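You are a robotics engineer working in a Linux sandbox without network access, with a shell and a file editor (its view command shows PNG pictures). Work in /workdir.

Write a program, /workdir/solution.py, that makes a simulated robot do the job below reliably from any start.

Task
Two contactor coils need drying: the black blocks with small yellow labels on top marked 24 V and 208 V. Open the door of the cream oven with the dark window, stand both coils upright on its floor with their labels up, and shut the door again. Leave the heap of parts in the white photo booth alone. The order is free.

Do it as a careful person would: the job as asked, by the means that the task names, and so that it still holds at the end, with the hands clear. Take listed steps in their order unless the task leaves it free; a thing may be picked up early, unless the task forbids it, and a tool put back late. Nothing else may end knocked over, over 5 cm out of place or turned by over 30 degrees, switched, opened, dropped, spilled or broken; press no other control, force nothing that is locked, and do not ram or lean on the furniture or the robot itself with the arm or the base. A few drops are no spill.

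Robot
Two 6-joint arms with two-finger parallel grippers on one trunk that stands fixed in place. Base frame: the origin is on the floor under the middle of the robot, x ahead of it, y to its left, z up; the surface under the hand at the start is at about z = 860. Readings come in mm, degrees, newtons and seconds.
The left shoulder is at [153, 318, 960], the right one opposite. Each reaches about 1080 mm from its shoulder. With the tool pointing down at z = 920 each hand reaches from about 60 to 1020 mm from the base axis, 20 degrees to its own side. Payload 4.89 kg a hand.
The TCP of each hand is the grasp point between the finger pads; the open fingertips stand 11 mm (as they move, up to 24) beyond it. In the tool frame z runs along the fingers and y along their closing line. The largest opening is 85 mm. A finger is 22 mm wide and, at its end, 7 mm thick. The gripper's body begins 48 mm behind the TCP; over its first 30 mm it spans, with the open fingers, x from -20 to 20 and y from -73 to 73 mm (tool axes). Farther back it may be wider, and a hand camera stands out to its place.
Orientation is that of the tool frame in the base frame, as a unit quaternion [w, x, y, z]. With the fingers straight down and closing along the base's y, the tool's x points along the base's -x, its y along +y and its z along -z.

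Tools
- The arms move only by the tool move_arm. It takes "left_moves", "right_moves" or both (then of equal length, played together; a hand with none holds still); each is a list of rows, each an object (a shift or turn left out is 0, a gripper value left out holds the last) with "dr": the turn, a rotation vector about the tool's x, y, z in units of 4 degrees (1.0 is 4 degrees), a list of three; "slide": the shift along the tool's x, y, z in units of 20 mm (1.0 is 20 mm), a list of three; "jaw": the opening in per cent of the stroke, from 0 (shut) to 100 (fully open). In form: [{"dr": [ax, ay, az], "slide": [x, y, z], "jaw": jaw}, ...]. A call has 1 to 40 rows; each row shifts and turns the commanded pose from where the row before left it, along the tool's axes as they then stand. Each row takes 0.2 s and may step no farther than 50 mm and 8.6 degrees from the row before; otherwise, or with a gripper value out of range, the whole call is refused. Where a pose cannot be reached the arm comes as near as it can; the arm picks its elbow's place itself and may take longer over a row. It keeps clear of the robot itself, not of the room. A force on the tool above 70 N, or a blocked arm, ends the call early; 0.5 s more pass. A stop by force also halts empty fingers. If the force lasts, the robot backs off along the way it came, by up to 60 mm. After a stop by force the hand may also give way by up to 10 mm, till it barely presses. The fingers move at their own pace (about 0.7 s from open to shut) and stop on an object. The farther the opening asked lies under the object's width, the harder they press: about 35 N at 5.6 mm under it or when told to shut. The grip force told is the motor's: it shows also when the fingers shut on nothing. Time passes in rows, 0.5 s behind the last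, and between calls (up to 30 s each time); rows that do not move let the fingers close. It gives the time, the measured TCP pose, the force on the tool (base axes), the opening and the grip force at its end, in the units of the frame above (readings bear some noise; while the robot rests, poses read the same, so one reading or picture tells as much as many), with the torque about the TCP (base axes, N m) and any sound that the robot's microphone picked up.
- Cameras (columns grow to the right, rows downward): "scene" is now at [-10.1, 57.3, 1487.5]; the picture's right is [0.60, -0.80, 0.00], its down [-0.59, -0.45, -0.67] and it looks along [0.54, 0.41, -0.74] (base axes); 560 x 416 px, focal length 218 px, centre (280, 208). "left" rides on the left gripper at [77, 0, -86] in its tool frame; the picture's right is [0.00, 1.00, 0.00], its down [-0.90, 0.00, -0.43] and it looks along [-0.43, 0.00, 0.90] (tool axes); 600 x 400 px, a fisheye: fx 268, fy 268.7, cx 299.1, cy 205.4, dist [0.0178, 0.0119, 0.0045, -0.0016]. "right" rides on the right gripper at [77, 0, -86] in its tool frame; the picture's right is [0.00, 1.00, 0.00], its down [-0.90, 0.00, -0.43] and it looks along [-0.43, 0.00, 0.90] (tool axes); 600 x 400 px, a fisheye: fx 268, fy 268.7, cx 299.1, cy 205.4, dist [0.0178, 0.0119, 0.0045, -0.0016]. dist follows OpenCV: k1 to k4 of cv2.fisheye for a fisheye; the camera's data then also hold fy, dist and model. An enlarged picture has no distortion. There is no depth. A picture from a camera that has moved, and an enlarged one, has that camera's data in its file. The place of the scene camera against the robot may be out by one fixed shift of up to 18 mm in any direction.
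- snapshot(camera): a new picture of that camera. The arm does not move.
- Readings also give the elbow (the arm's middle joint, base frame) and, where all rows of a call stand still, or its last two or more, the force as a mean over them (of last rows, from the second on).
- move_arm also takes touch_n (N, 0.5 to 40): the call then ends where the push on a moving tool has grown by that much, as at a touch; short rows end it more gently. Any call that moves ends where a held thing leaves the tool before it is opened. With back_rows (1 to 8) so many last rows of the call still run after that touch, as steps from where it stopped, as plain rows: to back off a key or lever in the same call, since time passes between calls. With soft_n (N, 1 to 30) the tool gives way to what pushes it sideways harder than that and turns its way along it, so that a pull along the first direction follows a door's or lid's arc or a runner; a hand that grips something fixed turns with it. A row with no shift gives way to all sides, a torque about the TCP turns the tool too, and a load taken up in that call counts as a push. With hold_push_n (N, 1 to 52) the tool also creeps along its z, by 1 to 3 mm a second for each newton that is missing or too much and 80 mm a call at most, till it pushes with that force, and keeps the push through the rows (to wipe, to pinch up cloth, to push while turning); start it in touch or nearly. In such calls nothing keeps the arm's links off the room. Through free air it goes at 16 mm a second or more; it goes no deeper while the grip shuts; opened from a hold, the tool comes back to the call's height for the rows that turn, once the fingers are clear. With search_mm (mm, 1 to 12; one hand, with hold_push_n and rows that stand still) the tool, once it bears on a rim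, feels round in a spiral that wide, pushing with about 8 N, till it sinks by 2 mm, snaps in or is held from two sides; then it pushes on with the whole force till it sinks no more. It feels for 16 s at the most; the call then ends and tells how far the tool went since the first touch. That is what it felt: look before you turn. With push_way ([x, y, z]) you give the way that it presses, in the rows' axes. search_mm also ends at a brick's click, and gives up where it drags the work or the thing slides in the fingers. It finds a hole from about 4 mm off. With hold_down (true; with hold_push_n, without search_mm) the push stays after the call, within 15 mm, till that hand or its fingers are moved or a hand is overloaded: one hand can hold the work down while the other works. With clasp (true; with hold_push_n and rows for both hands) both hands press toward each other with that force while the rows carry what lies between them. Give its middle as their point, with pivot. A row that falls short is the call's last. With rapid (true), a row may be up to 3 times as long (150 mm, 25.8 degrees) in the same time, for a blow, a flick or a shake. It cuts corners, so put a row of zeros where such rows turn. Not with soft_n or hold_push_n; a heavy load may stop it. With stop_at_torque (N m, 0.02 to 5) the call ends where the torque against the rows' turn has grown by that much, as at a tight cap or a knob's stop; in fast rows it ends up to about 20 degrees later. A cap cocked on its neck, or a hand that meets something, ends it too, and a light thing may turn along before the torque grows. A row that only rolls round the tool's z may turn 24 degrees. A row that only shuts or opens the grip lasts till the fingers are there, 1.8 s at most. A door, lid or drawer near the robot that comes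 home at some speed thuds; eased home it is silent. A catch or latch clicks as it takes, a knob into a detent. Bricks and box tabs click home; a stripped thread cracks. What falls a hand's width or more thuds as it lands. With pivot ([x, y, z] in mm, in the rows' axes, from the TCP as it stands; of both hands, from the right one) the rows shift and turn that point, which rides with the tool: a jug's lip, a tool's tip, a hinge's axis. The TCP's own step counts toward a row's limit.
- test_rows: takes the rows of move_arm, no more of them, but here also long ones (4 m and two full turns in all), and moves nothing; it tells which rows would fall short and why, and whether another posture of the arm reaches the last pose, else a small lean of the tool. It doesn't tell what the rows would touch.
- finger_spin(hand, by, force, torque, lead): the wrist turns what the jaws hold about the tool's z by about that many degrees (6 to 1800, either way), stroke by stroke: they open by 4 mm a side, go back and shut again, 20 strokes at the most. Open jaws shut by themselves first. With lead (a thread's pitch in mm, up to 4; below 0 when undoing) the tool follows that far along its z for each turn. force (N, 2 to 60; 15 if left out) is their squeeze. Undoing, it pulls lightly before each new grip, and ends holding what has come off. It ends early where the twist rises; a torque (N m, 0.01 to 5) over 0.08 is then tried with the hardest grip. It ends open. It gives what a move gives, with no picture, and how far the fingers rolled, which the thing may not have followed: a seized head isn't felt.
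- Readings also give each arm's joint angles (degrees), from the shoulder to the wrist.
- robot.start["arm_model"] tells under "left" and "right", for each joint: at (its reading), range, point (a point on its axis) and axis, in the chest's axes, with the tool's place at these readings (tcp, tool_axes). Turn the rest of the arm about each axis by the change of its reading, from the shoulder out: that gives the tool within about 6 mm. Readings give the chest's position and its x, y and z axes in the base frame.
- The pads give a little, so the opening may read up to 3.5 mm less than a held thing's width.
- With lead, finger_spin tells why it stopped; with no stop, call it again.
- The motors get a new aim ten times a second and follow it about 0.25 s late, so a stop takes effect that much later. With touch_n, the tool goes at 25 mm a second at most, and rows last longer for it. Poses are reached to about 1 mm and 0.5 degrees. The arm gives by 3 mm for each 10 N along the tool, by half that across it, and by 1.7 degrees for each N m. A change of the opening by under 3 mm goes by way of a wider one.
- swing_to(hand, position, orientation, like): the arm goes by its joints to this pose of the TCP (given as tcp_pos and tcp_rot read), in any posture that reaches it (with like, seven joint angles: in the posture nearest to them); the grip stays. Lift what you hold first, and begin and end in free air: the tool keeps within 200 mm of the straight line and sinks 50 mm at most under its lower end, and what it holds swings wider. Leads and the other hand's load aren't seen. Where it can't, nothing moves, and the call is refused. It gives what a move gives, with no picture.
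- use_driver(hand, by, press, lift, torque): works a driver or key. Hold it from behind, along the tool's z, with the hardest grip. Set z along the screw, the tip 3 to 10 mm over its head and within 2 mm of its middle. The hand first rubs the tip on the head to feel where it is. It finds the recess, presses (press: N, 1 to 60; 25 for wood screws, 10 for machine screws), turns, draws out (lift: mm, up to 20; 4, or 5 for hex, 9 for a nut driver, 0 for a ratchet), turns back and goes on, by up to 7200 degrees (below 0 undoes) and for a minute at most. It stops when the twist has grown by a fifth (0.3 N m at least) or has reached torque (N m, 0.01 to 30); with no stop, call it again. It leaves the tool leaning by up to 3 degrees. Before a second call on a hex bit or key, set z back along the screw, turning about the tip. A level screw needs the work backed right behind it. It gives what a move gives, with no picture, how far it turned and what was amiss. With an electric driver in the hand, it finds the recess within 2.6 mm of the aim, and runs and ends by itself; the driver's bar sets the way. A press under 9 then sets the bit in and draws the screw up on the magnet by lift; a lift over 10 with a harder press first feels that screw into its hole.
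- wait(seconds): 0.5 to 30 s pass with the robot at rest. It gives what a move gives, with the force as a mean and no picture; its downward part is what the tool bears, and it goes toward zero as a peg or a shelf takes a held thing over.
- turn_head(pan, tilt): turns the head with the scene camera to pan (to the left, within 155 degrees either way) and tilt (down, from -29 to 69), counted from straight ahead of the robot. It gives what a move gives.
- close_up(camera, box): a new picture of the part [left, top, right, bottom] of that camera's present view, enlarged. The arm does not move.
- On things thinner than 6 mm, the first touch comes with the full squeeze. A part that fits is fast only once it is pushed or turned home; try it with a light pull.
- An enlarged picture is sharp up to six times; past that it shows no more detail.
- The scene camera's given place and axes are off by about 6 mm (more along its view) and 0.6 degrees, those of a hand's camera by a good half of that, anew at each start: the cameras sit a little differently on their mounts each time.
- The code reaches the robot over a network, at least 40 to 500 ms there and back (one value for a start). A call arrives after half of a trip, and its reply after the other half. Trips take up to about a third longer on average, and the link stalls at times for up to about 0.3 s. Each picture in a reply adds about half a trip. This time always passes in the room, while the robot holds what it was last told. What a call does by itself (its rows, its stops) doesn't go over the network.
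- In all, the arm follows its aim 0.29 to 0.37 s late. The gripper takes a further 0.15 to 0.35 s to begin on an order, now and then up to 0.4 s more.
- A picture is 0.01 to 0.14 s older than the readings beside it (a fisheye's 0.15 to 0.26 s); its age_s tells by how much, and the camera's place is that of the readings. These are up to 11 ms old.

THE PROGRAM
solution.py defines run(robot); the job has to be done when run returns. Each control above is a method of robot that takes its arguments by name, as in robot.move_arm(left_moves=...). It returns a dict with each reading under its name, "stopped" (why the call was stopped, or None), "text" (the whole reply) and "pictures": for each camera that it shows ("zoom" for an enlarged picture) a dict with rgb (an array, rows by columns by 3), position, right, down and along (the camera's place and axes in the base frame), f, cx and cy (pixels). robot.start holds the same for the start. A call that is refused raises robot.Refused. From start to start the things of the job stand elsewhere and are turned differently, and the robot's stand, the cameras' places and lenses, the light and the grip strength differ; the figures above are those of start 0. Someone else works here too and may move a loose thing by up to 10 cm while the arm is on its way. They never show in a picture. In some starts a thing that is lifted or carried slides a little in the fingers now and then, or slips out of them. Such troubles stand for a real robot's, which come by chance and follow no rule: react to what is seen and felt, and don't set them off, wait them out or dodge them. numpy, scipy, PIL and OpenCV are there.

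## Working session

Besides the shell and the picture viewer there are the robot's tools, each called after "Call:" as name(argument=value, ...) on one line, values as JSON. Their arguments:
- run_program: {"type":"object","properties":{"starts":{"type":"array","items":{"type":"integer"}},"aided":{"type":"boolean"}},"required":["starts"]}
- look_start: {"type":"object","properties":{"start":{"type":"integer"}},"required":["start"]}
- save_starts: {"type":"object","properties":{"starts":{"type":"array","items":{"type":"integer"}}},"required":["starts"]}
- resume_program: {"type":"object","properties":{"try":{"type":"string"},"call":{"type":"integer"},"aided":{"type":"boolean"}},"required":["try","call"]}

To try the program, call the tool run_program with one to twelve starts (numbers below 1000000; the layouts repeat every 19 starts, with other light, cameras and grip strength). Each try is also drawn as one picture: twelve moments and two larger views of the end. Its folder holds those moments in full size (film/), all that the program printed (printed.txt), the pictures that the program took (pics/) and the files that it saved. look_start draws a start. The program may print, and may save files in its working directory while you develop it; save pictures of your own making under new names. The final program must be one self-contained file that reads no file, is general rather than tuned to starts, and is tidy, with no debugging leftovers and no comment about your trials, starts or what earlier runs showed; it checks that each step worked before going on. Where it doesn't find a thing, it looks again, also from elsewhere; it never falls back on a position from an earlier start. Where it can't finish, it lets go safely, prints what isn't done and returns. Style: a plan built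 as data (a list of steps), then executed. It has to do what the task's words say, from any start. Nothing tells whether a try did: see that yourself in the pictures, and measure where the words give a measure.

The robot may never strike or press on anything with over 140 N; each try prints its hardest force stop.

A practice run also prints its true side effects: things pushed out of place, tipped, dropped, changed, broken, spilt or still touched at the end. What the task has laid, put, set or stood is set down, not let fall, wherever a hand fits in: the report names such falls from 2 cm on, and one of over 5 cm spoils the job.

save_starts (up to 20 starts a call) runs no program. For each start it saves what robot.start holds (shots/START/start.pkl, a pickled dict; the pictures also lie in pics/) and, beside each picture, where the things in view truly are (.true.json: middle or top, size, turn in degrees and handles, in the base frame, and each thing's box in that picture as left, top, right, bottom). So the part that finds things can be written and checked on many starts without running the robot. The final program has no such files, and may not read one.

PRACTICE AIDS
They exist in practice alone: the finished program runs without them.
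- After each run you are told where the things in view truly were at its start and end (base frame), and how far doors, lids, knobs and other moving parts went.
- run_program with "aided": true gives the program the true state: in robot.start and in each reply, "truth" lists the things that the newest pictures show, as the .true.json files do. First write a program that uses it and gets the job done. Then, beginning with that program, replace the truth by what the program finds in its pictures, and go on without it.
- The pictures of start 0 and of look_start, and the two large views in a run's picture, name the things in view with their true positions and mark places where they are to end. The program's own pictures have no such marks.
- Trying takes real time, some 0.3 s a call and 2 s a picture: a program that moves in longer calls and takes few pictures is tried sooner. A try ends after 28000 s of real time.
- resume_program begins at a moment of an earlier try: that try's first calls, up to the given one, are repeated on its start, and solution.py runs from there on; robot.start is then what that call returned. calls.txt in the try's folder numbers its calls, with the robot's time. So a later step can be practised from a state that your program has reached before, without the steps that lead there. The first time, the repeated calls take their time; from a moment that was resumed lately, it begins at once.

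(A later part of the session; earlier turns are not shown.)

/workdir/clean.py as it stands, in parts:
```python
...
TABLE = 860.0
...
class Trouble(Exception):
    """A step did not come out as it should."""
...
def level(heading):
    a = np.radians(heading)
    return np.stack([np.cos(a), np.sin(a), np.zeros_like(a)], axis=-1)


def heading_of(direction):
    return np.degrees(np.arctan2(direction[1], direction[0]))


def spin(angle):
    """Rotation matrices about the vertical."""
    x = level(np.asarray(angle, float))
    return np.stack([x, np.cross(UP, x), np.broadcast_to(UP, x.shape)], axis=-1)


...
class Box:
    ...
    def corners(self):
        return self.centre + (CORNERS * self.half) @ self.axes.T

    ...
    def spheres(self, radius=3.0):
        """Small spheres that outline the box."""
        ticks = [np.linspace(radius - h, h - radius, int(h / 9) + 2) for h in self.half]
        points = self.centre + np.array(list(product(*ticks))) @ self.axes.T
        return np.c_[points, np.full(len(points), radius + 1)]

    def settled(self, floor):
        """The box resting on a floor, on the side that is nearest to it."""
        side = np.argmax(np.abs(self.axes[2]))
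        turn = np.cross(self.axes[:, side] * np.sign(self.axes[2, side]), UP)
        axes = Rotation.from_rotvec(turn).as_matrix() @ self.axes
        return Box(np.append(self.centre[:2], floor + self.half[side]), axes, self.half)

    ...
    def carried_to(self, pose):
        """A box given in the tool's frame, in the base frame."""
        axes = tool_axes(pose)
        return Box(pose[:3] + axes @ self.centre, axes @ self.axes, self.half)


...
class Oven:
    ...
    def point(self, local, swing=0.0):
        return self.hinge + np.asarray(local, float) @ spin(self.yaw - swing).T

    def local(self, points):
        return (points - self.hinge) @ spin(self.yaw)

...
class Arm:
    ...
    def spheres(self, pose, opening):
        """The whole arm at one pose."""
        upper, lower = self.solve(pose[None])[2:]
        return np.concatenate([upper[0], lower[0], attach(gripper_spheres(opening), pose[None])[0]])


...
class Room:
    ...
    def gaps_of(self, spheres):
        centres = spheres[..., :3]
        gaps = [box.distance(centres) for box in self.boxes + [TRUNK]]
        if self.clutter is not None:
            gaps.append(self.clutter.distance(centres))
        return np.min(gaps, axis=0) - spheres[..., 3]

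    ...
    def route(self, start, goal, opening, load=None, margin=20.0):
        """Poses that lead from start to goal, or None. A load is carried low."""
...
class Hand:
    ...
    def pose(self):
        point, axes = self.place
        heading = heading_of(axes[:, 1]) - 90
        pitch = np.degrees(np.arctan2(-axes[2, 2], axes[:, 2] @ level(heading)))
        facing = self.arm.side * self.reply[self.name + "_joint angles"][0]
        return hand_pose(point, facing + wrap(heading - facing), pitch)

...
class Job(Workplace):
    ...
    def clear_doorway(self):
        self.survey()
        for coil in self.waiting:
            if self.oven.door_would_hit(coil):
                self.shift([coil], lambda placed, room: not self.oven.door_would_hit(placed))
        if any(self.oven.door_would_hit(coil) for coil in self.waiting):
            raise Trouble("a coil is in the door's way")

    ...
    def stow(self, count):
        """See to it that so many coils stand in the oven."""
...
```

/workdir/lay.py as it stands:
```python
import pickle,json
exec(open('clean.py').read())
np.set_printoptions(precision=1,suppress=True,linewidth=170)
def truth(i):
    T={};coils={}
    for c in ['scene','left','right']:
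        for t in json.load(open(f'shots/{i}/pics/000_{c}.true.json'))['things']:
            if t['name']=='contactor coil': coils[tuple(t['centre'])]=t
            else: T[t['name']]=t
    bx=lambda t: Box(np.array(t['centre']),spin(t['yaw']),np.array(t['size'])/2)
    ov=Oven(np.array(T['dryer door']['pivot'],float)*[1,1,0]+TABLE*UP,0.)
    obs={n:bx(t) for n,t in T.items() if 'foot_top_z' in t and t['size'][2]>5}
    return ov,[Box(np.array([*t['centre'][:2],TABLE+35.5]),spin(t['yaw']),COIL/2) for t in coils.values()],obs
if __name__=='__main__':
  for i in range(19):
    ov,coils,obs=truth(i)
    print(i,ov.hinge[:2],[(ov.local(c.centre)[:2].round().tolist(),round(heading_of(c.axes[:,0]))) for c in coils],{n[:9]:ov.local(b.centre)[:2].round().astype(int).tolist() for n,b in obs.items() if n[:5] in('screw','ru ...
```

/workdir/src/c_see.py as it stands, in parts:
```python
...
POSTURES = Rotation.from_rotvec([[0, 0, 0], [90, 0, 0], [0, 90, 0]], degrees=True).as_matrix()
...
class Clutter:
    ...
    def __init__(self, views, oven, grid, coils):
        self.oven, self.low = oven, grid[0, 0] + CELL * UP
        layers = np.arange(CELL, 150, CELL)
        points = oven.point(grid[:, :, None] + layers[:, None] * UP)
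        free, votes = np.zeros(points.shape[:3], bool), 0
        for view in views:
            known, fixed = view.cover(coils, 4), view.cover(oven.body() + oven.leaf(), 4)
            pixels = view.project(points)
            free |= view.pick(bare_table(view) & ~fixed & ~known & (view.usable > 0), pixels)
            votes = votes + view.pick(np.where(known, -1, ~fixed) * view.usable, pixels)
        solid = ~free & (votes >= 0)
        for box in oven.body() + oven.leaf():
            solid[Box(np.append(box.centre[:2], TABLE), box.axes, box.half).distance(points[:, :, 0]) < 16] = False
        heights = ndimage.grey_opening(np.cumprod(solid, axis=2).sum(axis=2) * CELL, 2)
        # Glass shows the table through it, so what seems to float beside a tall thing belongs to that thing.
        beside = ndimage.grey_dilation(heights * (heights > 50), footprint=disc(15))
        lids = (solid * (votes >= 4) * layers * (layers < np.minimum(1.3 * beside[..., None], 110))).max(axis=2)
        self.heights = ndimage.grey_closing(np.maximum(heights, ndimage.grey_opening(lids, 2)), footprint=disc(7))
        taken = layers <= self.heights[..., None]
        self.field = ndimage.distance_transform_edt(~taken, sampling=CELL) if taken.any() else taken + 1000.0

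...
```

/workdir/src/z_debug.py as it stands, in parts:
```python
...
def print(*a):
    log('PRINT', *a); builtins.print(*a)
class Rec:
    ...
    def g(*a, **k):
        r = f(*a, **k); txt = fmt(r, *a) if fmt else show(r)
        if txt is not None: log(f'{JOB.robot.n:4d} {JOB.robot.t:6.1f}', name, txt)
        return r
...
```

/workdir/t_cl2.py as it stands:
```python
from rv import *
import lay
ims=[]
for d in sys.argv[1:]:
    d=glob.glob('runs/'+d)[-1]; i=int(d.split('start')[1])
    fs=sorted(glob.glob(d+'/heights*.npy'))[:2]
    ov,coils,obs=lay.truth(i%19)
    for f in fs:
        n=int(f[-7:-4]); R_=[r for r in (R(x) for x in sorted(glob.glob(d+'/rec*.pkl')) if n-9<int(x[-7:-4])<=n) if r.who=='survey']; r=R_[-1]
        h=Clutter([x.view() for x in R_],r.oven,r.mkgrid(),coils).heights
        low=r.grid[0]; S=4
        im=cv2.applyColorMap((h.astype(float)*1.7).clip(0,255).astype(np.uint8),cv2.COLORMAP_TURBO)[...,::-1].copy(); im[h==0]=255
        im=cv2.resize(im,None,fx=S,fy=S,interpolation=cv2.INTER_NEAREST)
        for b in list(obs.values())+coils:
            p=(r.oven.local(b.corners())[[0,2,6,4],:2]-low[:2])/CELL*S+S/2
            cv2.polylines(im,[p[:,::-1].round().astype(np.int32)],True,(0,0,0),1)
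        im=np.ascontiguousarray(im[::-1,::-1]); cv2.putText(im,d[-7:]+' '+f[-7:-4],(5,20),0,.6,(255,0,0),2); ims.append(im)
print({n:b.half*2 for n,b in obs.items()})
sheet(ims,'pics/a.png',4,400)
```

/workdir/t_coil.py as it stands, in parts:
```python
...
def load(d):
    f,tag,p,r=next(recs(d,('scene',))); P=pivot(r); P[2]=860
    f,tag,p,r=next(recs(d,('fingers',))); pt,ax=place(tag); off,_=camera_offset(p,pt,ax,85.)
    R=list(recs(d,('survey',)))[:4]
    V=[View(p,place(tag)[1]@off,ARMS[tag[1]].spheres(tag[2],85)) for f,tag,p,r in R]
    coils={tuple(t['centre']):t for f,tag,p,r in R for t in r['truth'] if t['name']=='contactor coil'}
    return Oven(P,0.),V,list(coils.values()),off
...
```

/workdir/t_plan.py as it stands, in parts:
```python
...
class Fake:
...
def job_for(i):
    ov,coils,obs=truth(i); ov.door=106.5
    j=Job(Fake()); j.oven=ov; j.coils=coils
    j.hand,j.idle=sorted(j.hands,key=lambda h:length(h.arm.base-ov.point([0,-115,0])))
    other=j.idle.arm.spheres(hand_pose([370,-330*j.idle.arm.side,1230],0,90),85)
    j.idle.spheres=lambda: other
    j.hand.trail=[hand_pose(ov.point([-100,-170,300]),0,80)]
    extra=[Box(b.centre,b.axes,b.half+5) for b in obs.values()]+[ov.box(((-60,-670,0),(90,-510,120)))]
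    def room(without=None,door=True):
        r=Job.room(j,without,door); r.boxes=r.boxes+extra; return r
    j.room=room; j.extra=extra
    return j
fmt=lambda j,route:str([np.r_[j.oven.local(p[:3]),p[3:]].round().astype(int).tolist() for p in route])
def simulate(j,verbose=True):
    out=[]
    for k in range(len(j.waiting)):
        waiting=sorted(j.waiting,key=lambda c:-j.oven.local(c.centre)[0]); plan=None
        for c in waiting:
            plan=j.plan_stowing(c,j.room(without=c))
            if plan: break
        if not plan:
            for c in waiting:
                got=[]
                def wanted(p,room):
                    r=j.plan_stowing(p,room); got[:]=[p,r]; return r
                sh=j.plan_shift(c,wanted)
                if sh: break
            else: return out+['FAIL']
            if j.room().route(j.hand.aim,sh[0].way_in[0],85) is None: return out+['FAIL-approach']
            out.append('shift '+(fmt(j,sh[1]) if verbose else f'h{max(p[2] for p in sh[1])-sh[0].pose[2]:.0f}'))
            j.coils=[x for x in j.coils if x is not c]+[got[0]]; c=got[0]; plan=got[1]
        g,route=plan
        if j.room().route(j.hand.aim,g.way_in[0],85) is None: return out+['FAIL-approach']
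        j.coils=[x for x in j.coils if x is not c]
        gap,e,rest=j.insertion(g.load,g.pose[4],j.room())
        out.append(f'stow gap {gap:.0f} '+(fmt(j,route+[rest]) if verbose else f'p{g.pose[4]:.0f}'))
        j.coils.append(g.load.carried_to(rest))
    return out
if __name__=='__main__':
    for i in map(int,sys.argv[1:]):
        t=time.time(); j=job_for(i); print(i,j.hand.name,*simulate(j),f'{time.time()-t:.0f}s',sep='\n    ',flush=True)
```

View /workdir/pics/a.png

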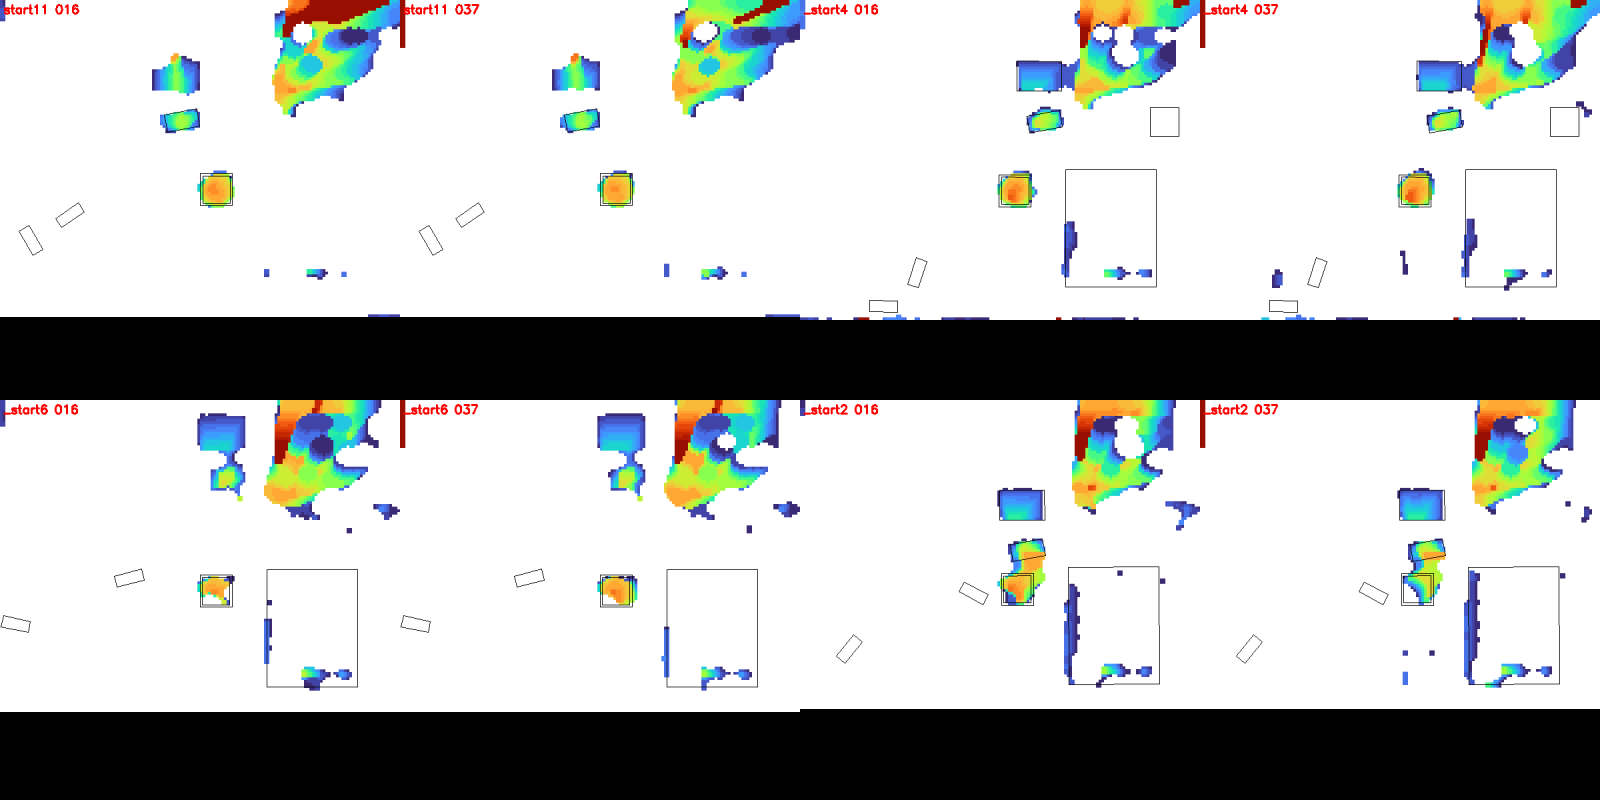

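```bash
cd /workdir; sed -i 's/(votes >= 4) \* layers/(votes >= 2) * layers/' src/c_see.py
./build.sh src/z_debug.py; python t_cl2.py 016_start11 016_start4 016_start6 016_start2
```

```text
1425 solution.py
{'lid': array([51., 51., 15.]), 'screw jar': array([60., 60., 93.]), 'kitchen scale': array([170., 220.,  18.]), 'rubber stamp': array([62., 32., 78.]), 'ink pad': array([84., 56., 12.])}
```

View /workdir/pics/a.png

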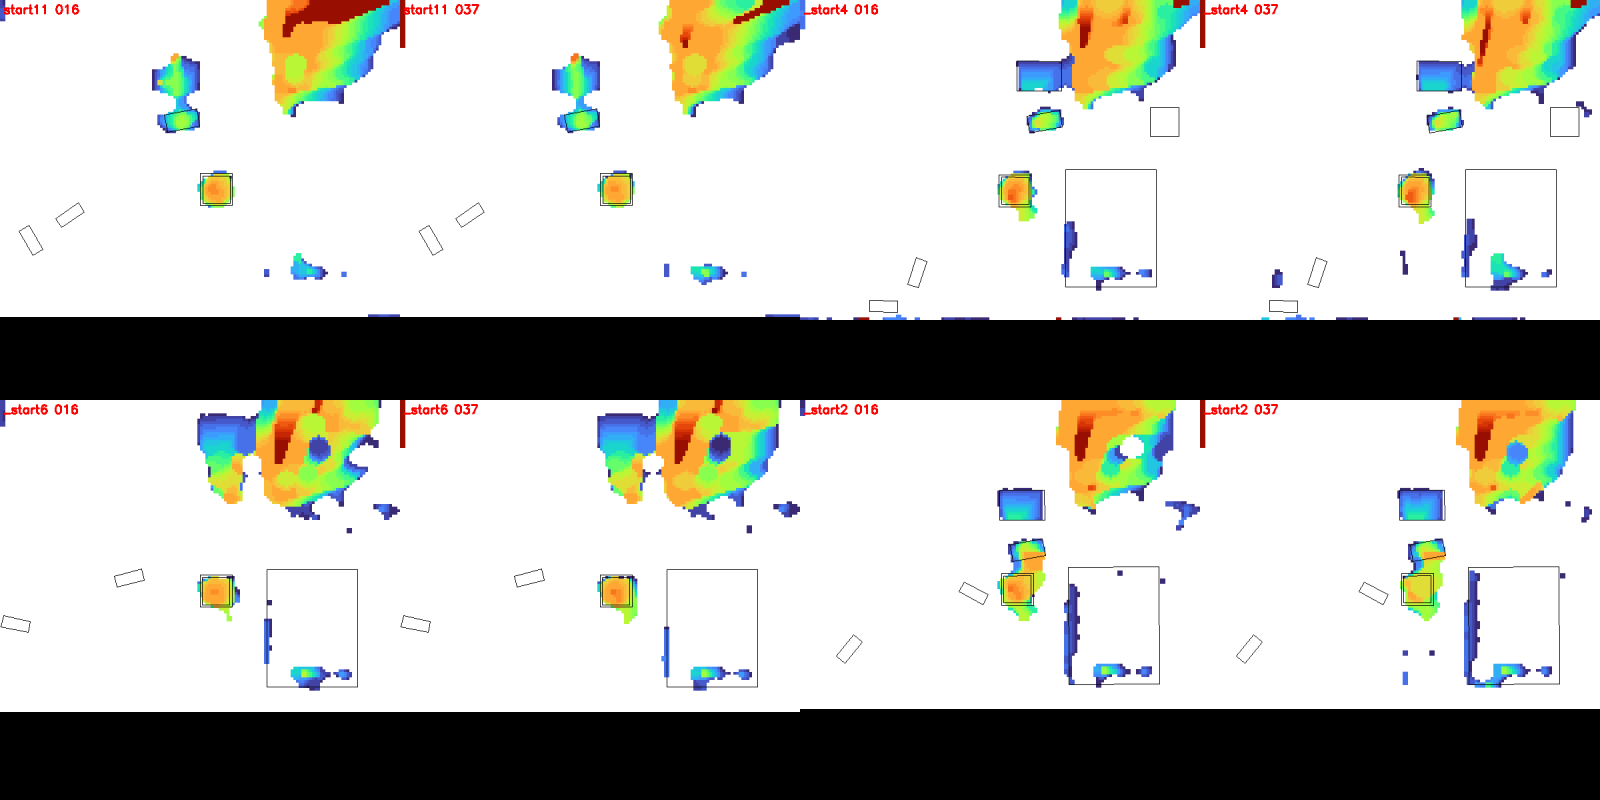

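```bash
cd /workdir; python - <<'EOF'
s=open('t_plan.py').read()
i=s.index('def simulate'); j=s.index("if __name__")
s=s[:i]+'''def simulate(j,verbose=True):
    out=[]
    def fetch(coil,g,route):
        if j.room().route(j.hand.aim,g.way_in[0],85) is None: raise Trouble('approach')
        j.coils=[x for x in j.coils if x is not coil]; j.grasp=g; j.load=g.load; j.end=route[-1]
        out.append(fmt(j,route) if verbose else f'(w{g.width:.0f} p{g.pose[4]:.0f}>{route[-1][4]:.0f} h{max(p[2] for p in route)-g.pose[2]:.0f})')
    def set_down(floor,play):
        j.coils.append(j.load.carried_to(j.end).settled(floor)); j.load=None; out.append('down' if floor==TABLE else 'IN')
    def carry(poses,**k): j.end=poses[-1]
    j.fetch,j.set_down,j.carry=fetch,set_down,carry
    j.see_load=j.survey=lambda:None; j.see_chamber=lambda:j.stowed
    try:
        if j.oven.door<1:
            j.clear_doorway(); j.oven.door=106.5
        for k in (1,2): j.stow(k)
    except Trouble as t: out.append('FAIL '+str(t))
    return out
'''+s[j:]
s=s.replace("ov.door=106.5\n    j=Job","j=Job").replace("*simulate(j),f'{time.time()-t:.0f}s',sep='\\n    '","*simulate(j,False),f'{time.time()-t:.0f}s'")
open('t_plan.py','w').write(s)
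EOF
export OMP_NUM_THREADS=1 OPENBLAS_NUM_THREADS=1
python t_plan.py 0 1 2 3 4 5 6 7 8 > o1.txt 2>&1 & python t_plan.py 9 10 11 12 13 14 15 16 17 18 > o2.txt 2>&1; wait; cat o1.txt o2.txt
```

```text
0 left (w21 p40>40 h48) IN (w21 p40>40 h48) IN 18s
1 left (w21 p90>90 h22) down (w21 p36>36 h48) IN (w21 p44>44 h48) IN 3s
2 left (w21 p40>40 h48) IN (w21 p44>44 h48) IN 19s
3 left (w21 p40>40 h48) IN (w21 p90>90 h39) down (w21 p36>36 h48) IN 11s
4 left (w21 p90>90 h22) down (w21 p36>36 h48) IN (w21 p40>40 h48) IN 9s
5 left (w21 p40>40 h48) IN (w21 p36>36 h48) IN 2s
6 left (w21 p36>36 h48) IN (w21 p36>36 h48) IN 3s
7 right (w21 p40>40 h48) IN (w21 p36>36 h48) IN 2s
8 left (w21 p90>90 h22) down (w21 p40>40 h48) IN (w21 p44>44 h48) IN 2s
9 left (w21 p90>90 h22) down (w21 p36>36 h48) IN (w21 p90>90 h22) down (w21 p36>36 h48) IN 4s
10 right (w21 p90>90 h22) down (w21 p40>40 h48) IN (w21 p90>90 h22) down (w21 p36>36 h48) IN 4s
11 right (w21 p40>40 h48) IN (w21 p90>90 h22) down (w21 p36>36 h48) IN 3s
12 left (w21 p36>36 h48) IN (w21 p44>44 h48) IN 3s
13 left (w21 p36>36 h48) IN (w21 p40>40 h48) IN 2s
14 left (w21 p40>40 h48) IN (w21 p90>90 h22) down (w21 p40>40 h48) IN 3s
15 right (w21 p40>40 h48) IN (w21 p36>36 h48) IN 4s
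16 left (w21 p36>36 h48) IN (w21 p36>36 h48) IN 3s
17 right (w21 p40>40 h48) IN (w21 p90>90 h22) down (w21 p36>36 h48) IN 5s
18 left (w21 p40>40 h48) IN (w21 p36>36 h48) IN 1s
```

```bash
cd /workdir; cat > t_pert.py <<'EOF'
from t_plan import *
mode=sys.argv[1]; seeds=range(int(sys.argv[2]),int(sys.argv[3]))
for seed in seeds:
    rng=np.random.default_rng(seed); i=seed%19; j=job_for(i); j.oven.door=106.5; k=rng.integers(2); c=j.coils[k]
    for _ in range(1000):
        if mode=='move':
            d=level(rng.uniform(0,360))*rng.uniform(30,100); n=Box(c.centre+d,spin(rng.uniform(-30,30))@c.axes,c.half); need=15
        else:
            t=rng.random(); p=c.centre*(1-t)+t*j.oven.point([-35,-120,35.5])+[*rng.normal(0,40,2),0]
            n=Box(p,spin(rng.uniform(0,360))@POSTURES[1 if rng.random()<.75 else 2],c.half).settled(TABLE); need=3
        L=j.oven.local(n.corners())
        if j.room(without=c).gaps_of(n.spheres()).min()>need and L[:,1].max()<35 and L[:,0].min()>-490 and L[:,0].max()<10: break
    j.coils[k]=n; t=time.time()
    desc=f'{j.oven.local(n.centre).round()} x{heading_of(n.axes[:,0]):.0f} z{heading_of(n.axes[:,2]):.0f}'
    print(seed,i,j.hand.name,desc,*simulate(j,False),f'{time.time()-t:.0f}s',flush=True)
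EOF
export OMP_NUM_THREADS=1 OPENBLAS_NUM_THREADS=1
nohup sh -c "python t_pert.py lie 0 95 > p_lie.txt 2>&1; python t_pert.py move 100 195 > p_move.txt 2>&1" >/dev/null 2>&1 &
```

```text
(no output)
```

Call:
run_program(starts=[2,11,14,15,17,18], aided=true)

```text
start 2: the program ran to its end; ended at 250 s after 92 calls; force stops 0; side effects: none; picture: runs/017_start2/film.png
truly, at the start (base frame, mm): dryer door middle [880.0, 297.0, 988.0], turned to 0.0 degrees (shut 0.0, open 110.0); contactor coil middle [510.0, 346.0, 896.0], turned -40.0 degrees; coil dryer chamber top [990.0, 293.0, 900.0], turned -90.0 degrees; contactor coil middle [613.0, 112.0, 896.0], turned -119.0 degrees; lid middle [620.0, 30.0, 949.0], turned -90.0 degrees; screw jar middle [620.0, 30.0, 906.0], turned -90.0 degrees; test card middle [460.0, 25.0, 860.0], turned 0.0 degrees; kitchen scale middle [550.0, -150.0, 869.0], turned -90.0 degrees; kitchen scale tare button middle [464.0, -205.0, 879.0], slid to -0.0 (shut 0.0, open 2.0); rubber stamp middle [693.0, 10.0, 899.0], turned -80.0 degrees; ink pad middle [778.0, 20.0, 866.0], turned -90.0 degrees
truly, at the end (base frame, mm): dryer door middle [880.0, 297.0, 988.0], turned to 0.0 degrees (shut 0.0, open 110.0); contactor coil middle [931.0, 342.0, 936.0], turned -150.0 degrees; coil dryer chamber top [990.0, 293.0, 900.0], turned -90.0 degrees; contactor coil middle [938.0, 283.0, 936.0], turned 10.0 degrees; kitchen scale tare button middle [464.0, -205.0, 879.0], slid to -0.0 (shut 0.0, open 2.0); kitchen scale middle [550.0, -150.0, 869.0], turned -90.0 degrees
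truly, parts that move: dryer door turns from 0 (shut) to 110 (open) degrees: 0 at the start, 0 to 108 on the way, 0 at the end; kitchen scale tare button slides from 0 (shut) to 2 (open) mm: -0 at the start, -0 to -0 on the way, -0 at the end; dryer heat dial turns from -50 (shut) to 50 (open) degrees: -50 at the start, -50 to -50 on the way, -50 at the end; dryer heat switch turns from -25 (shut) to 25 (open) degrees: -25 at the start, -25 to -25 on the way, -25 at the end; printer power switch turns from -25 (shut) to 25 (open) degrees: -25 at the start, -25 to -25 on the way, -25 at the end; print key slides from 0 (shut) to 4 (open) mm: -0 at the start, -0 to -0 on the way, -0 at the end; printer lid turns from 0 (shut) to 105 (open) degrees: -0 at the start, -0 to -0 on the way, -0 at the end
Done: both coils stand in the oven and its door is shut.

start 11: the program ran to its end; ended at 291 s after 102 calls; force stops 0; side effects: none; picture: runs/017_start11/film.png
truly, at the start (base frame, mm): dryer door middle [829.0, -252.0, 988.0], turned to 0.0 degrees (shut 0.0, open 110.0); contactor coil middle [476.0, -172.0, 896.0], turned -150.0 degrees; coil dryer chamber top [940.0, -257.0, 900.0], turned -90.0 degrees; contactor coil middle [523.0, -245.0, 896.0], turned 124.0 degrees; lid middle [570.0, -520.0, 949.0], turned -90.0 degrees; screw jar middle [570.0, -520.0, 906.0], turned -90.0 degrees; test card middle [410.0, -525.0, 860.0], turned 0.0 degrees; rubber stamp middle [700.0, -456.0, 899.0], turned -80.0 degrees; dryer heat dial middle [831.0, -400.0, 986.0], turned to -50.0 degrees (shut -50.0, open 50.0)
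truly, at the end (base frame, mm): dryer door middle [829.0, -252.0, 988.0], turned to -0.0 degrees (shut 0.0, open 110.0); contactor coil middle [883.0, -284.0, 936.0], turned 180.0 degrees; coil dryer chamber top [940.0, -257.0, 900.0], turned -90.0 degrees; contactor coil middle [886.0, -208.0, 936.0], turned 20.0 degrees; lid middle [570.0, -520.0, 949.0], turned -90.0 degrees; test card middle [410.0, -525.0, 860.0], turned 0.0 degrees; screw jar middle [570.0, -520.0, 906.0], turned -90.0 degrees
truly, parts that move: dryer door turns from 0 (shut) to 110 (open) degrees: 0 at the start, 0 to 106.9 on the way, -0 at the end; dryer heat dial turns from -50 (shut) to 50 (open) degrees: -50 at the start, -50 to -50 on the way, -50 at the end; dryer heat switch turns from -25 (shut) to 25 (open) degrees: -25 at the start, -25 to -25 on the way, -25 at the end; printer power switch turns from -25 (shut) to 25 (open) degrees: -25 at the start, -25 to -25 on the way, -25 at the end; kitchen scale tare button slides from 0 (shut) to 2 (open) mm: -0 at the start, -0 to -0 on the way, -0 at the end; print key slides from 0 (shut) to 4 (open) mm: -0 at the start, -0 to -0 on the way, -0 at the end; printer lid turns from 0 (shut) to 105 (open) degrees: -0 at the start, -0 to -0 on the way, -0 at the end
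Done: both coils stand in the oven and its door is shut.

start 14: the program ran to its end; ended at 304 s after 125 calls; force stops 0; side effects: none; picture: runs/017_start14/film.png
truly, at the start (base frame, mm): dryer door middle [780.0, 397.0, 988.0], turned to 0.0 degrees (shut 0.0, open 110.0); contactor coil middle [646.0, 286.0, 896.0], turned -165.0 degrees; coil dryer chamber top [890.0, 393.0, 900.0], turned -90.0 degrees; contactor coil middle [528.0, 313.0, 896.0], turned 83.0 degrees; lid middle [520.0, 130.0, 949.0], turned -90.0 degrees; screw jar middle [520.0, 130.0, 906.0], turned -90.0 degrees; kitchen scale middle [450.0, -50.0, 869.0], turned -90.0 degrees; test card middle [360.0, 125.0, 860.0], turned 0.0 degrees; kitchen scale tare button middle [364.0, -105.0, 879.0], slid to -0.0 (shut 0.0, open 2.0); rubber stamp middle [612.0, 110.0, 899.0], turned -80.0 degrees
truly, at the end (base frame, mm): dryer door middle [780.0, 397.0, 988.0], turned to 0.0 degrees (shut 0.0, open 110.0); contactor coil middle [833.0, 440.0, 936.0], turned -155.0 degrees; coil dryer chamber top [890.0, 393.0, 900.0], turned -90.0 degrees; contactor coil middle [834.0, 372.0, 936.0], turned 5.0 degrees; lid middle [520.0, 130.0, 949.0], turned -90.0 degrees; screw jar middle [520.0, 130.0, 906.0], turned -90.0 degrees; kitchen scale tare button middle [364.0, -105.0, 879.0], slid to -0.0 (shut 0.0, open 2.0); test card middle [360.0, 125.0, 860.0], turned 0.0 degrees
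truly, parts that move: dryer door turns from 0 (shut) to 110 (open) degrees: 0 at the start, 0 to 106.8 on the way, 0 at the end; kitchen scale tare button slides from 0 (shut) to 2 (open) mm: -0 at the start, -0 to -0 on the way, -0 at the end; dryer heat dial turns from -50 (shut) to 50 (open) degrees: -50 at the start, -50 to -50 on the way, -50 at the end; dryer heat switch turns from -25 (shut) to 25 (open) degrees: -25 at the start, -25 to -25 on the way, -25 at the end; printer power switch turns from -25 (shut) to 25 (open) degrees: -25 at the start, -25 to -25 on the way, -25 at the end; print key slides from 0 (shut) to 4 (open) mm: -0 at the start, -0 to -0 on the way, -0 at the end; printer lid turns from 0 (shut) to 105 (open) degrees: -0 at the start, -0 to -0 on the way, -0 at the end
stand the first coil in the oven: the coil has slid too far in the fingers
Done: both coils stand in the oven and its door is shut.

start 15: the program ran to its end; ended at 241 s after 93 calls; force stops 0; side effects: none; picture: runs/017_start15/film.png
truly, at the start (base frame, mm): dryer door middle [829.0, -253.0, 988.0], turned to 0.0 degrees (shut 0.0, open 110.0); contactor coil middle [477.0, -384.0, 896.0], turned -140.0 degrees; coil dryer chamber top [940.0, -257.0, 900.0], turned -90.0 degrees; contactor coil middle [503.0, -164.0, 896.0], turned 65.0 degrees; lid middle [570.0, -520.0, 949.0], turned -90.0 degrees; screw jar middle [570.0, -520.0, 906.0], turned -90.0 degrees; test card middle [410.0, -525.0, 860.0], turned 0.0 degrees; rubber stamp middle [700.0, -482.0, 899.0], turned -80.0 degrees; dryer heat dial middle [831.0, -400.0, 986.0], turned to -50.0 degrees (shut -50.0, open 50.0); kitchen scale middle [500.0, -700.0, 869.0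], turned -90.0 degrees; dryer heat switch middle [825.0, -400.0, 915.0], turned to -25.0 degrees (shut -25.0, open 25.0); ink pad middle [785.0, -472.0, 866.0], turned -90.0 degrees
truly, at the end (base frame, mm): dryer door middle [829.0, -253.0, 988.0], turned to -0.0 degrees (shut 0.0, open 110.0); contactor coil middle [881.0, -284.0, 936.0], turned 0.0 degrees; coil dryer chamber top [940.0, -257.0, 900.0], turned -90.0 degrees; contactor coil middle [886.0, -208.0, 936.0], turned 19.0 degrees; lid middle [570.0, -520.0, 949.0], turned -90.0 degrees; test card middle [410.0, -525.0, 860.0], turned 0.0 degrees; screw jar middle [570.0, -520.0, 906.0], turned -90.0 degrees
truly, parts that move: dryer door turns from 0 (shut) to 110 (open) degrees: 0 at the start, 0 to 107.5 on the way, -0 at the end; dryer heat dial turns from -50 (shut) to 50 (open) degrees: -50 at the start, -50 to -50 on the way, -50 at the end; dryer heat switch turns from -25 (shut) to 25 (open) degrees: -25 at the start, -25 to -25 on the way, -25 at the end; printer power switch turns from -25 (shut) to 25 (open) degrees: -25 at the start, -25 to -25 on the way, -25 at the end; kitchen scale tare button slides from 0 (shut) to 2 (open) mm: -0 at the start, -0 to -0 on the way, -0 at the end; print key slides from 0 (shut) to 4 (open) mm: -0 at the start, -0 to -0 on the way, -0 at the end; printer lid turns from 0 (shut) to 105 (open) degrees: -0 at the start, -0 to -0 on the way, -0 at the end
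Done: both coils stand in the oven and its door is shut.

start 17: the program ran to its end; ended at 306 s after 125 calls; force stops 0; side effects: none; picture: runs/017_start17/film.png
truly, at the start (base frame, mm): dryer door middle [829.0, -252.0, 988.0], turned to 0.0 degrees (shut 0.0, open 110.0); contactor coil middle [415.0, -356.0, 896.0], turned 174.0 degrees; coil dryer chamber top [940.0, -257.0, 900.0], turned -90.0 degrees; contactor coil middle [555.0, -172.0, 896.0], turned -51.0 degrees; lid middle [570.0, -520.0, 949.0], turned -90.0 degrees; screw jar middle [570.0, -520.0, 906.0], turned -90.0 degrees; test card middle [410.0, -525.0, 860.0], turned 0.0 degrees; rubber stamp middle [700.0, -388.0, 899.0], turned -80.0 degrees; dryer heat dial middle [831.0, -400.0, 986.0], turned to -50.0 degrees (shut -50.0, open 50.0); kitchen scale middle [500.0, -700.0, 869.0], turned -90.0 degrees; dryer heat switch middle [826.0, -400.0, 915.0], turned to -25.0 degrees (shut -25.0, open 25.0); ink pad middle [785.0, -378.0, 866.0], turned -90.0 degrees
truly, at the end (base frame, mm): dryer door middle [829.0, -252.0, 988.0], turned to -0.0 degrees (shut 0.0, open 110.0); contactor coil middle [885.0, -285.0, 936.0], turned 0.0 degrees; coil dryer chamber top [940.0, -257.0, 900.0], turned -90.0 degrees; contactor coil middle [888.0, -208.0, 936.0], turned -166.0 degrees; lid middle [570.0, -520.0, 949.0], turned -90.0 degrees; test card middle [410.0, -525.0, 860.0], turned 0.0 degrees; screw jar middle [570.0, -520.0, 906.0], turned -90.0 degrees
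truly, parts that move: dryer door turns from 0 (shut) to 110 (open) degrees: 0 at the start, 0 to 108.9 on the way, -0 at the end; dryer heat dial turns from -50 (shut) to 50 (open) degrees: -50 at the start, -50 to -50 on the way, -50 at the end; dryer heat switch turns from -25 (shut) to 25 (open) degrees: -25 at the start, -25 to -25 on the way, -25 at the end; printer power switch turns from -25 (shut) to 25 (open) degrees: -25 at the start, -25 to -25 on the way, -25 at the end; kitchen scale tare button slides from 0 (shut) to 2 (open) mm: -0 at the start, -0 to -0 on the way, -0 at the end; print key slides from 0 (shut) to 4 (open) mm: -0 at the start, -0 to -0 on the way, -0 at the end; printer lid turns from 0 (shut) to 105 (open) degrees: -0 at the start, -0 to -0 on the way, -0 at the end
stand the first coil in the oven: the coil has slid too far in the fingers
Done: both coils stand in the oven and its door is shut.

start 18: the program ran to its end; ended at 267 s after 92 calls; force stops 0; side effects: none; picture: runs/017_start18/film.png
truly, at the start (base frame, mm): dryer door middle [980.0, 297.0, 988.0], turned to 0.0 degrees (shut 0.0, open 110.0); contactor coil middle [753.0, 220.0, 896.0], turned 60.0 degrees; coil dryer chamber top [1090.0, 293.0, 900.0], turned -90.0 degrees; contactor coil middle [603.0, 242.0, 896.0], turned 124.0 degrees; test card middle [560.0, 25.0, 860.0], turned 0.0 degrees; kitchen scale tare button middle [564.0, -205.0, 879.0], slid to -0.0 (shut 0.0, open 2.0); lid middle [720.0, 30.0, 949.0], turned -90.0 degrees; kitchen scale middle [650.0, -150.0, 869.0], turned -90.0 degrees
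truly, at the end (base frame, mm): dryer door middle [980.0, 297.0, 988.0], turned to -0.0 degrees (shut 0.0, open 110.0); contactor coil middle [1036.0, 343.0, 936.0], turned 29.0 degrees; coil dryer chamber top [1090.0, 293.0, 900.0], turned -90.0 degrees; contactor coil middle [1034.0, 283.0, 936.0], turned -170.0 degrees; kitchen scale tare button middle [564.0, -205.0, 879.0], slid to -0.0 (shut 0.0, open 2.0)
truly, parts that move: dryer door turns from 0 (shut) to 110 (open) degrees: 0 at the start, 0 to 106.1 on the way, -0 at the end; kitchen scale tare button slides from 0 (shut) to 2 (open) mm: -0 at the start, -0 to -0 on the way, -0 at the end; dryer heat dial turns from -50 (shut) to 50 (open) degrees: -50 at the start, -50 to -50 on the way, -50 at the end; dryer heat switch turns from -25 (shut) to 25 (open) degrees: -25 at the start, -25 to -25 on the way, -25 at the end; printer power switch turns from -25 (shut) to 25 (open) degrees: -25 at the start, -25 to -25 on the way, -25 at the end; print key slides from 0 (shut) to 4 (open) mm: -0 at the start, -0 to -0 on the way, -0 at the end; printer lid turns from 0 (shut) to 105 (open) degrees: -0 at the start, -0 to -0 on the way, -0 at the end
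Done: both coils stand in the oven and its door is shut.
```

```bash
cd /workdir; for d in runs/017*; do echo $d; grep -E "slide|insertion|set_down|PRINT|heard|cpu [0-9.]*$" $d/log.txt | grep -v plan_ | cut -c1-170; done; cat p_lie.txt | cut -c1-170
```

```text
runs/017_start11
  44  126.3 slide [ 4.5 -0.5 -1.2] 0.49 true [-1.1 -0.5  0.3] tilt 0
  44  126.3 insertion 12.7 (array([ 43.6, -71.2,  80.2]), array([19.9, 40. ]), np.float64(8.0))
  49  141.6 set_down Box([ 57.6 -65.6  75.5] yaw -160 tilt 0 ERR [ 0.9  0.3 -0.5] -0 tt 0)
  75  214.0 set_down Box([-111.1 -129.3   35.5] yaw 20 tilt 0 ERR [-0.8 -0.  -0.5] -0 tt 0)
  82  231.4 slide [ 2.8  0.8 -1. ] 0.78 true [-0.3 -0.3 -0.3] tilt 1
  82  231.4 insertion 11.6 (array([  39.6, -142. ,   80. ]), array([-0.1, 44. ]), np.float64(8.0))
  87  246.7 set_down Box([  53.9 -142.6   75.5] yaw -0 tilt 0 ERR [ 0.1 -0.7 -0.5] -0 tt 0)
  heard 96 276.9 click
PRINT Done: both coils stand in the oven and its door is shut.
cpu 27.736629621
runs/017_start14
  44  109.7 slide [  1.   -0.5 -21.8] 0.88 true [ -0.6   0.2 -21.3] tilt 0
PRINT stand the first coil in the oven: the coil has slid too far in the fingers
  48  118.0 set_down Box([ -46.9 -143.2   35.5] yaw 24 tilt 0 ERR [ 0.3 -0.1 -0.5] -1 tt 0)
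  67  158.0 slide [ 0.2 -0.8 -0.8] 0.79 true [-0.5 -0.2  0.4] tilt 0
  67  158.0 insertion 5.0 (array([ 41. , -72.1,  79.7]), array([24.9, 44. ]), np.float64(8.0))
  72  171.4 set_down Box([ 54.4 -67.   75.5] yaw 25 tilt 0 ERR [ 0.8 -0.2 -0.5] -0 tt 0)
  98  237.3 set_down Box([-109.5 -130.2   35.5] yaw 20 tilt 0 ERR [ 0.7  0.  -0.5] -0 tt 0)
 105  251.9 slide [ 3.  -0.8  0. ] 0.67 true [-0.4  0.3  1.3] tilt 0
 105  251.9 insertion 11.3 (array([  38.7, -135.3,   79. ]), array([ 4.9, 40. ]), np.float64(8.0))
 110  265.2 set_down Box([  55.1 -134.9   75.5] yaw 5 tilt 0 ERR [ 0.3  0.  -0.5] -0 tt 0)
  heard 119 292.6 click
PRINT Done: both coils stand in the oven and its door is shut.
cpu 35.236150094
runs/017_start15
  44  113.1 slide [ 0.2  0.5 -2.2] 0.68 true [-1.  -0.3 -1.7] tilt 0
  44  113.1 insertion 11.8 (array([ 43.6, -71.2,  81.2]), array([19.5, 40. ]), np.float64(8.0))
  49  126.7 set_down Box([ 58.3 -65.9  75.5] yaw 20 tilt 0 ERR [ 0.9 -0.2 -0.5] 1 tt 0)
  73  186.8 slide [1.  0.8 0. ] 0.79 true [-0.2 -0.4  0.6] tilt 1
  73  186.8 insertion 11.6 (array([  39.6, -142. ,   79. ]), array([-0.5, 44. ]), np.float64(8.0))
  78  200.7 set_down Box([  53.3 -141.8   75.5] yaw 180 tilt 0 ERR [ 0.3 -0.  -0.5] -0 tt 0)
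  heard 87 228.8 click
PRINT Done: both coils stand in the oven and its door is shut.
cpu 21.689799292
runs/017_start17
  44  112.7 slide [  6.2   0.2 -23. ] 0.83 true [  4.4   0.1 -22.5] tilt 0
PRINT stand the first coil in the oven: the coil has slid too far in the fingers
  48  120.9 set_down Box([-62.9 -90.8  35.5] yaw -153 tilt 0 ERR [-4.6 -1.5 -0.5] 0 tt 0)
  67  161.5 slide [-1.   0.5 -0.5] 0.66 true [-0.7  0.2 -0.7] tilt 0
  67  161.5 insertion 6.3 (array([ 44.1, -69.7,  79.5]), array([14.2, 44. ]), np.float64(8.0))
  72  175.0 set_down Box([ 57.2 -65.7  75.5] yaw 14 tilt 0 ERR [ 0.9  0.1 -0.5] 0 tt 0)
  98  234.3 set_down Box([-110.  -129.4   35.5] yaw -161 tilt 0 ERR [ 9.8  3.5 -0.5] 0 tt 0)
 105  253.8 slide [-0.2  1.  -1.5] 0.68 true [-3.   0.3 -0.9] tilt 1
 105  253.8 insertion 9.3 (array([  43.6, -142. ,   80.5]), array([-0.8, 44. ]), np.float64(8.0))
 110  267.4 set_down Box([  57.5 -142.3   75.5] yaw 180 tilt 0 ERR [ 3.1  0.5 -0.5] -0 tt 0)
  heard 119 294.3 click
PRINT Done: both coils stand in the oven and its door is shut.
cpu 25.573076205
runs/017_start18
  44  127.1 slide [ 1.5  0.  -1.5] 0.70 true [ 1.5 -0.1 -0.3] tilt 1
  44  127.1 insertion 7.1 (array([ 44.7, -73.7,  80.5]), array([29.8, 40. ]), np.float64(8.0))
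  49  142.7 set_down Box([ 56.5 -65.5  75.5] yaw 29 tilt 0 ERR [-2.2 -1.  -0.5] 0 tt 0)
  72  204.2 slide [-0.8  0.2  1.5] 0.64 true [-0.6  0.3  1.9] tilt 0
  72  204.2 insertion 11.1 (array([  42.1, -128.8,   77.5]), array([ 9.8, 36. ]), np.float64(8.0))
  77  220.5 set_down Box([  57.7 -124.8   75.5] yaw 10 tilt 0 ERR [ 0.7 -0.3 -0.5] -0 tt 0)
  heard 86 251.2 click
PRINT Done: both coils stand in the oven and its door is shut.
cpu 20.760608613
runs/017_start2
  44  120.8 slide [-1.   0.2 -0.8] 0.73 true [-2.2 -0.4 -0.1] tilt 1
  44  120.8 insertion 10.7 (array([ 40.7, -73.7,  79.7]), array([29.6, 40. ]), np.float64(8.0))
  49  135.1 set_down Box([ 53.8 -65.8  75.5] yaw -150 tilt 0 ERR [ 2.1  1.1 -0.5] -0 tt 0)
  72  193.2 slide [-0.2  0.2 -2. ] 0.66 true [ 1.3 -0.6 -0.5] tilt 0
  72  193.2 insertion 6.7 (array([  43.8, -128.5,   81. ]), array([ 9.6, 44. ]), np.float64(8.0))
  77  208.6 set_down Box([  58.6 -125.8   75.5] yaw -170 tilt 0 ERR [-0.5  0.  -0.5] -0 tt 0)
  heard 86 236.5 click
PRINT Done: both coils stand in the oven and its door is shut.
cpu 20.085130192
0 0 left [-225. -155.   26.] x0 z-67 (w21 p40>40 h72) IN (w21 p135>45 h64) down (w21 p36>36 h48) IN 19s
1 1 left [ -38. -133.   26.] x0 z10 FAIL no way to move a coil to a better place 159s
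2 2 left [-191. -252.   10.] x-123 z147 (w21 p40>40 h48) IN (w52 p125>35 h67) down (w21 p36>36 h48) IN 18s
3 3 left [-228. -121.   10.] x34 z-56 (w21 p90>90 h39) down (w21 p36>36 h48) IN (w52 p135>45 h60) down (w21 p36>36 h48) IN 4s
4 4 left [-183.  -99.   10.] x-141 z129 (w52 p125>35 h67) down (w21 p36>36 h48) IN (w21 p90>90 h22) down (w21 p36>36 h48) IN 3s
5 5 left [-115.  -95.   10.] x19 z-71 (w21 p36>36 h48) IN (w52 p125>35 h57) down (w21 p36>36 h48) IN 4s
6 6 left [-267. -188.   10.] x-117 z153 (w21 p36>36 h48) IN (w52 p45>135 h60) down (w21 p36>36 h48) IN 3s
7 7 right [ -71. -148.   26.] x0 z108 (w21 p40>40 h48) IN (w21 p90>90 h22) down (w21 p55>145 h58) down (w21 p36>36 h48) IN 22s
8 8 left [ -93. -136.   10.] x-47 z-137 (w21 p40>40 h49) IN (w52 p45>135 h69) down (w21 p36>36 h48) IN 11s
9 9 left [-413.  -75.   26.] x0 z-102 (w21 p90>90 h22) down (w21 p36>36 h48) IN (w21 p125>35 h62) down (w21 p36>36 h48) IN 11s
10 10 right [-326. -255.   10.] x-175 z95 (w52 p125>35 h67) down (w21 p44>44 h48) IN (w21 p90>90 h22) down (w21 p44>44 h48) IN 3s
11 11 right [-145.  -95.   26.] x0 z53 (w21 p40>40 h48) IN (w21 p90>90 h22) down (w21 p55>145 h58) down (w21 p36>36 h48) IN 23s
12 12 left [-193. -129.   10.] x-51 z-141 (w21 p36>36 h48) IN (w52 p45>135 h60) down (w21 p44>44 h48) IN 8s
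13 13 left [-106. -207.   10.] x-5 z-95 (w21 p40>40 h48) IN (w52 p45>135 h67) down (w21 p36>36 h48) IN 9s
14 14 left [-160. -302.   10.] x-129 z141 (w52 p65>155 h54) down (w21 p44>44 h48) IN (w21 p90>90 h22) down (w21 p40>40 h48) IN 4s
15 15 right [-146. -139.   10.] x-154 z116 (w21 p40>40 h48) IN (w52 p65>155 h64) down (w21 p36>36 h48) IN 4s
16 16 left [-119. -118.   10.] x-136 z134 (w21 p36>36 h48) IN (w52 p55>145 h61) down (w21 p36>36 h48) IN 4s
17 17 right [-256.  -95.   10.] x77 z-13 (w52 p125>35 h67) down (w21 p40>40 h48) IN (w21 p90>90 h22) down (w21 p36>36 h48) IN 4s
18 18 left [-104. -177.   10.] x-11 z-101 (w21 p40>40 h48) IN (w52 p45>135 h67) down (w21 p36>36 h48) IN 3s
19 0 left [ -40. -149.   10.] x112 z22 (w21 p40>40 h48) IN (w52 p110>110 h22) down (w52 p125>35 h57) down (w21 p36>36 h48) IN 11s
20 1 left [-178. -123.   10.] x147 z57 (w21 p90>90 h22) down (w21 p36>36 h48) IN (w71 p70>70 h22) down (w52 p45>135 h67) down (w21 p36>36 h48) IN 6s
21 2 left [-238.  -30.   26.] x0 z-133 (w21 p135>45 h64) down (w21 p36>36 h48) IN (w21 p44>44 h48) IN 3s
22 3 left [-307. -122.   26.] x0 z165 (w21 p90>90 h39) down (w21 p40>40 h48) IN (w21 p55>145 h62) down (w21 p36>36 h48) IN 5s
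23 4 left [-172. -240.   26.] x0 z-125 (w21 p40>40 h48) IN (w21 p90>90 h22) down (w21 p55>145 h62) down (w21 p36>36 h48) IN 31s
24 5 left [-233.  -94.   10.] x-157 z113 (w21 p36>36 h48) IN (w52 p125>35 h67) down (w21 p36>36 h48) IN 5s
25 6 left [-340.  -93.   10.] x1 z-89 (w21 p36>36 h48) IN (w52 p45>135 h69) down (w21 p36>36 h48) IN 3s
26 7 right [-135.  -36.   10.] x63 z-27 (w21 p40>40 h48) IN (w71 p70>70 h22) down (w52 p55>145 h65) down (w21 p36>36 h48) IN 4s
27 8 left [-123. -242.   26.] x0 z-25 (w21 p90>90 h22) down (w21 p40>40 h48) IN (w21 p90>90 h22) down (w21 p55>145 h58) down (w21 p36>36 h48) IN 19s
28 9 left [ -71. -145.   10.] x18 z-72 (w21 p90>90 h22) down (w21 p36>36 h48) IN (w71 p70>70 h31) down (w52 p135>45 h67) down (w21 p36>36 h48) IN 9s
29 10 right [-204. -218.   10.] x47 z-43 (w52 p135>45 h69) down (w21 p40>40 h48) IN (w21 p90>90 h22) down (w21 p36>36 h48) IN 6s
30 11 right [-255.  -77.   26.] x0 z-78 (w52 p90>90 h22) down (w21 p40>40 h48) IN (w21 p135>45 h64) down (w21 p36>36 h48) IN 4s
31 12 left [-308. -172.   10.] x-116 z154 (w21 p40>40 h48) IN (w71 p70>70 h22) down (w52 p45>135 h67) down (w21 p44>44 h48) IN 7s
32 13 left [-116. -168.   26.] x0 z-113 (w21 p40>40 h48) IN (w21 p135>45 h64) down (w21 p36>36 h48) IN 4s
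33 14 left [-104. -151.   10.] x-148 z122 (w21 p40>40 h48) IN (w52 p125>35 h65) down (w21 p44>44 h48) IN 3s
34 15 right [ -59. -127.   26.] x0 z-13 (w21 p40>40 h48) IN (w21 p90>90 h22) down (w21 p55>145 h58) down (w21 p44>44 h48) IN 21s
35 16 left [-185. -156.   10.] x35 z-55 (w21 p36>36 h48) IN (w52 p125>35 h67) down (w21 p36>36 h48) IN 4s
36 17 right [-273. -186.   10.] x-114 z156 (w21 p40>40 h48) IN (w52 p55>145 h65) down (w21 p36>36 h48) IN 5s
37 18 left [-152. -117.   10.] x115 z25 (w21 p36>36 h48) IN (w71 p70>70 h22) down (w52 p45>135 h67) down (w21 p36>36 h48) IN 18s
38 0 left [-313.  -87.   10.] x-24 z-114 (w21 p40>40 h48) IN (w52 p45>135 h69) down (w21 p36>36 h48) IN 18s
39 1 left [-198. -169.   26.] x0 z-151 (w21 p70>70 h26) down (w21 p40>40 h61) IN (w21 p135>45 h64) down (w21 p36>36 h48) IN 14s
```

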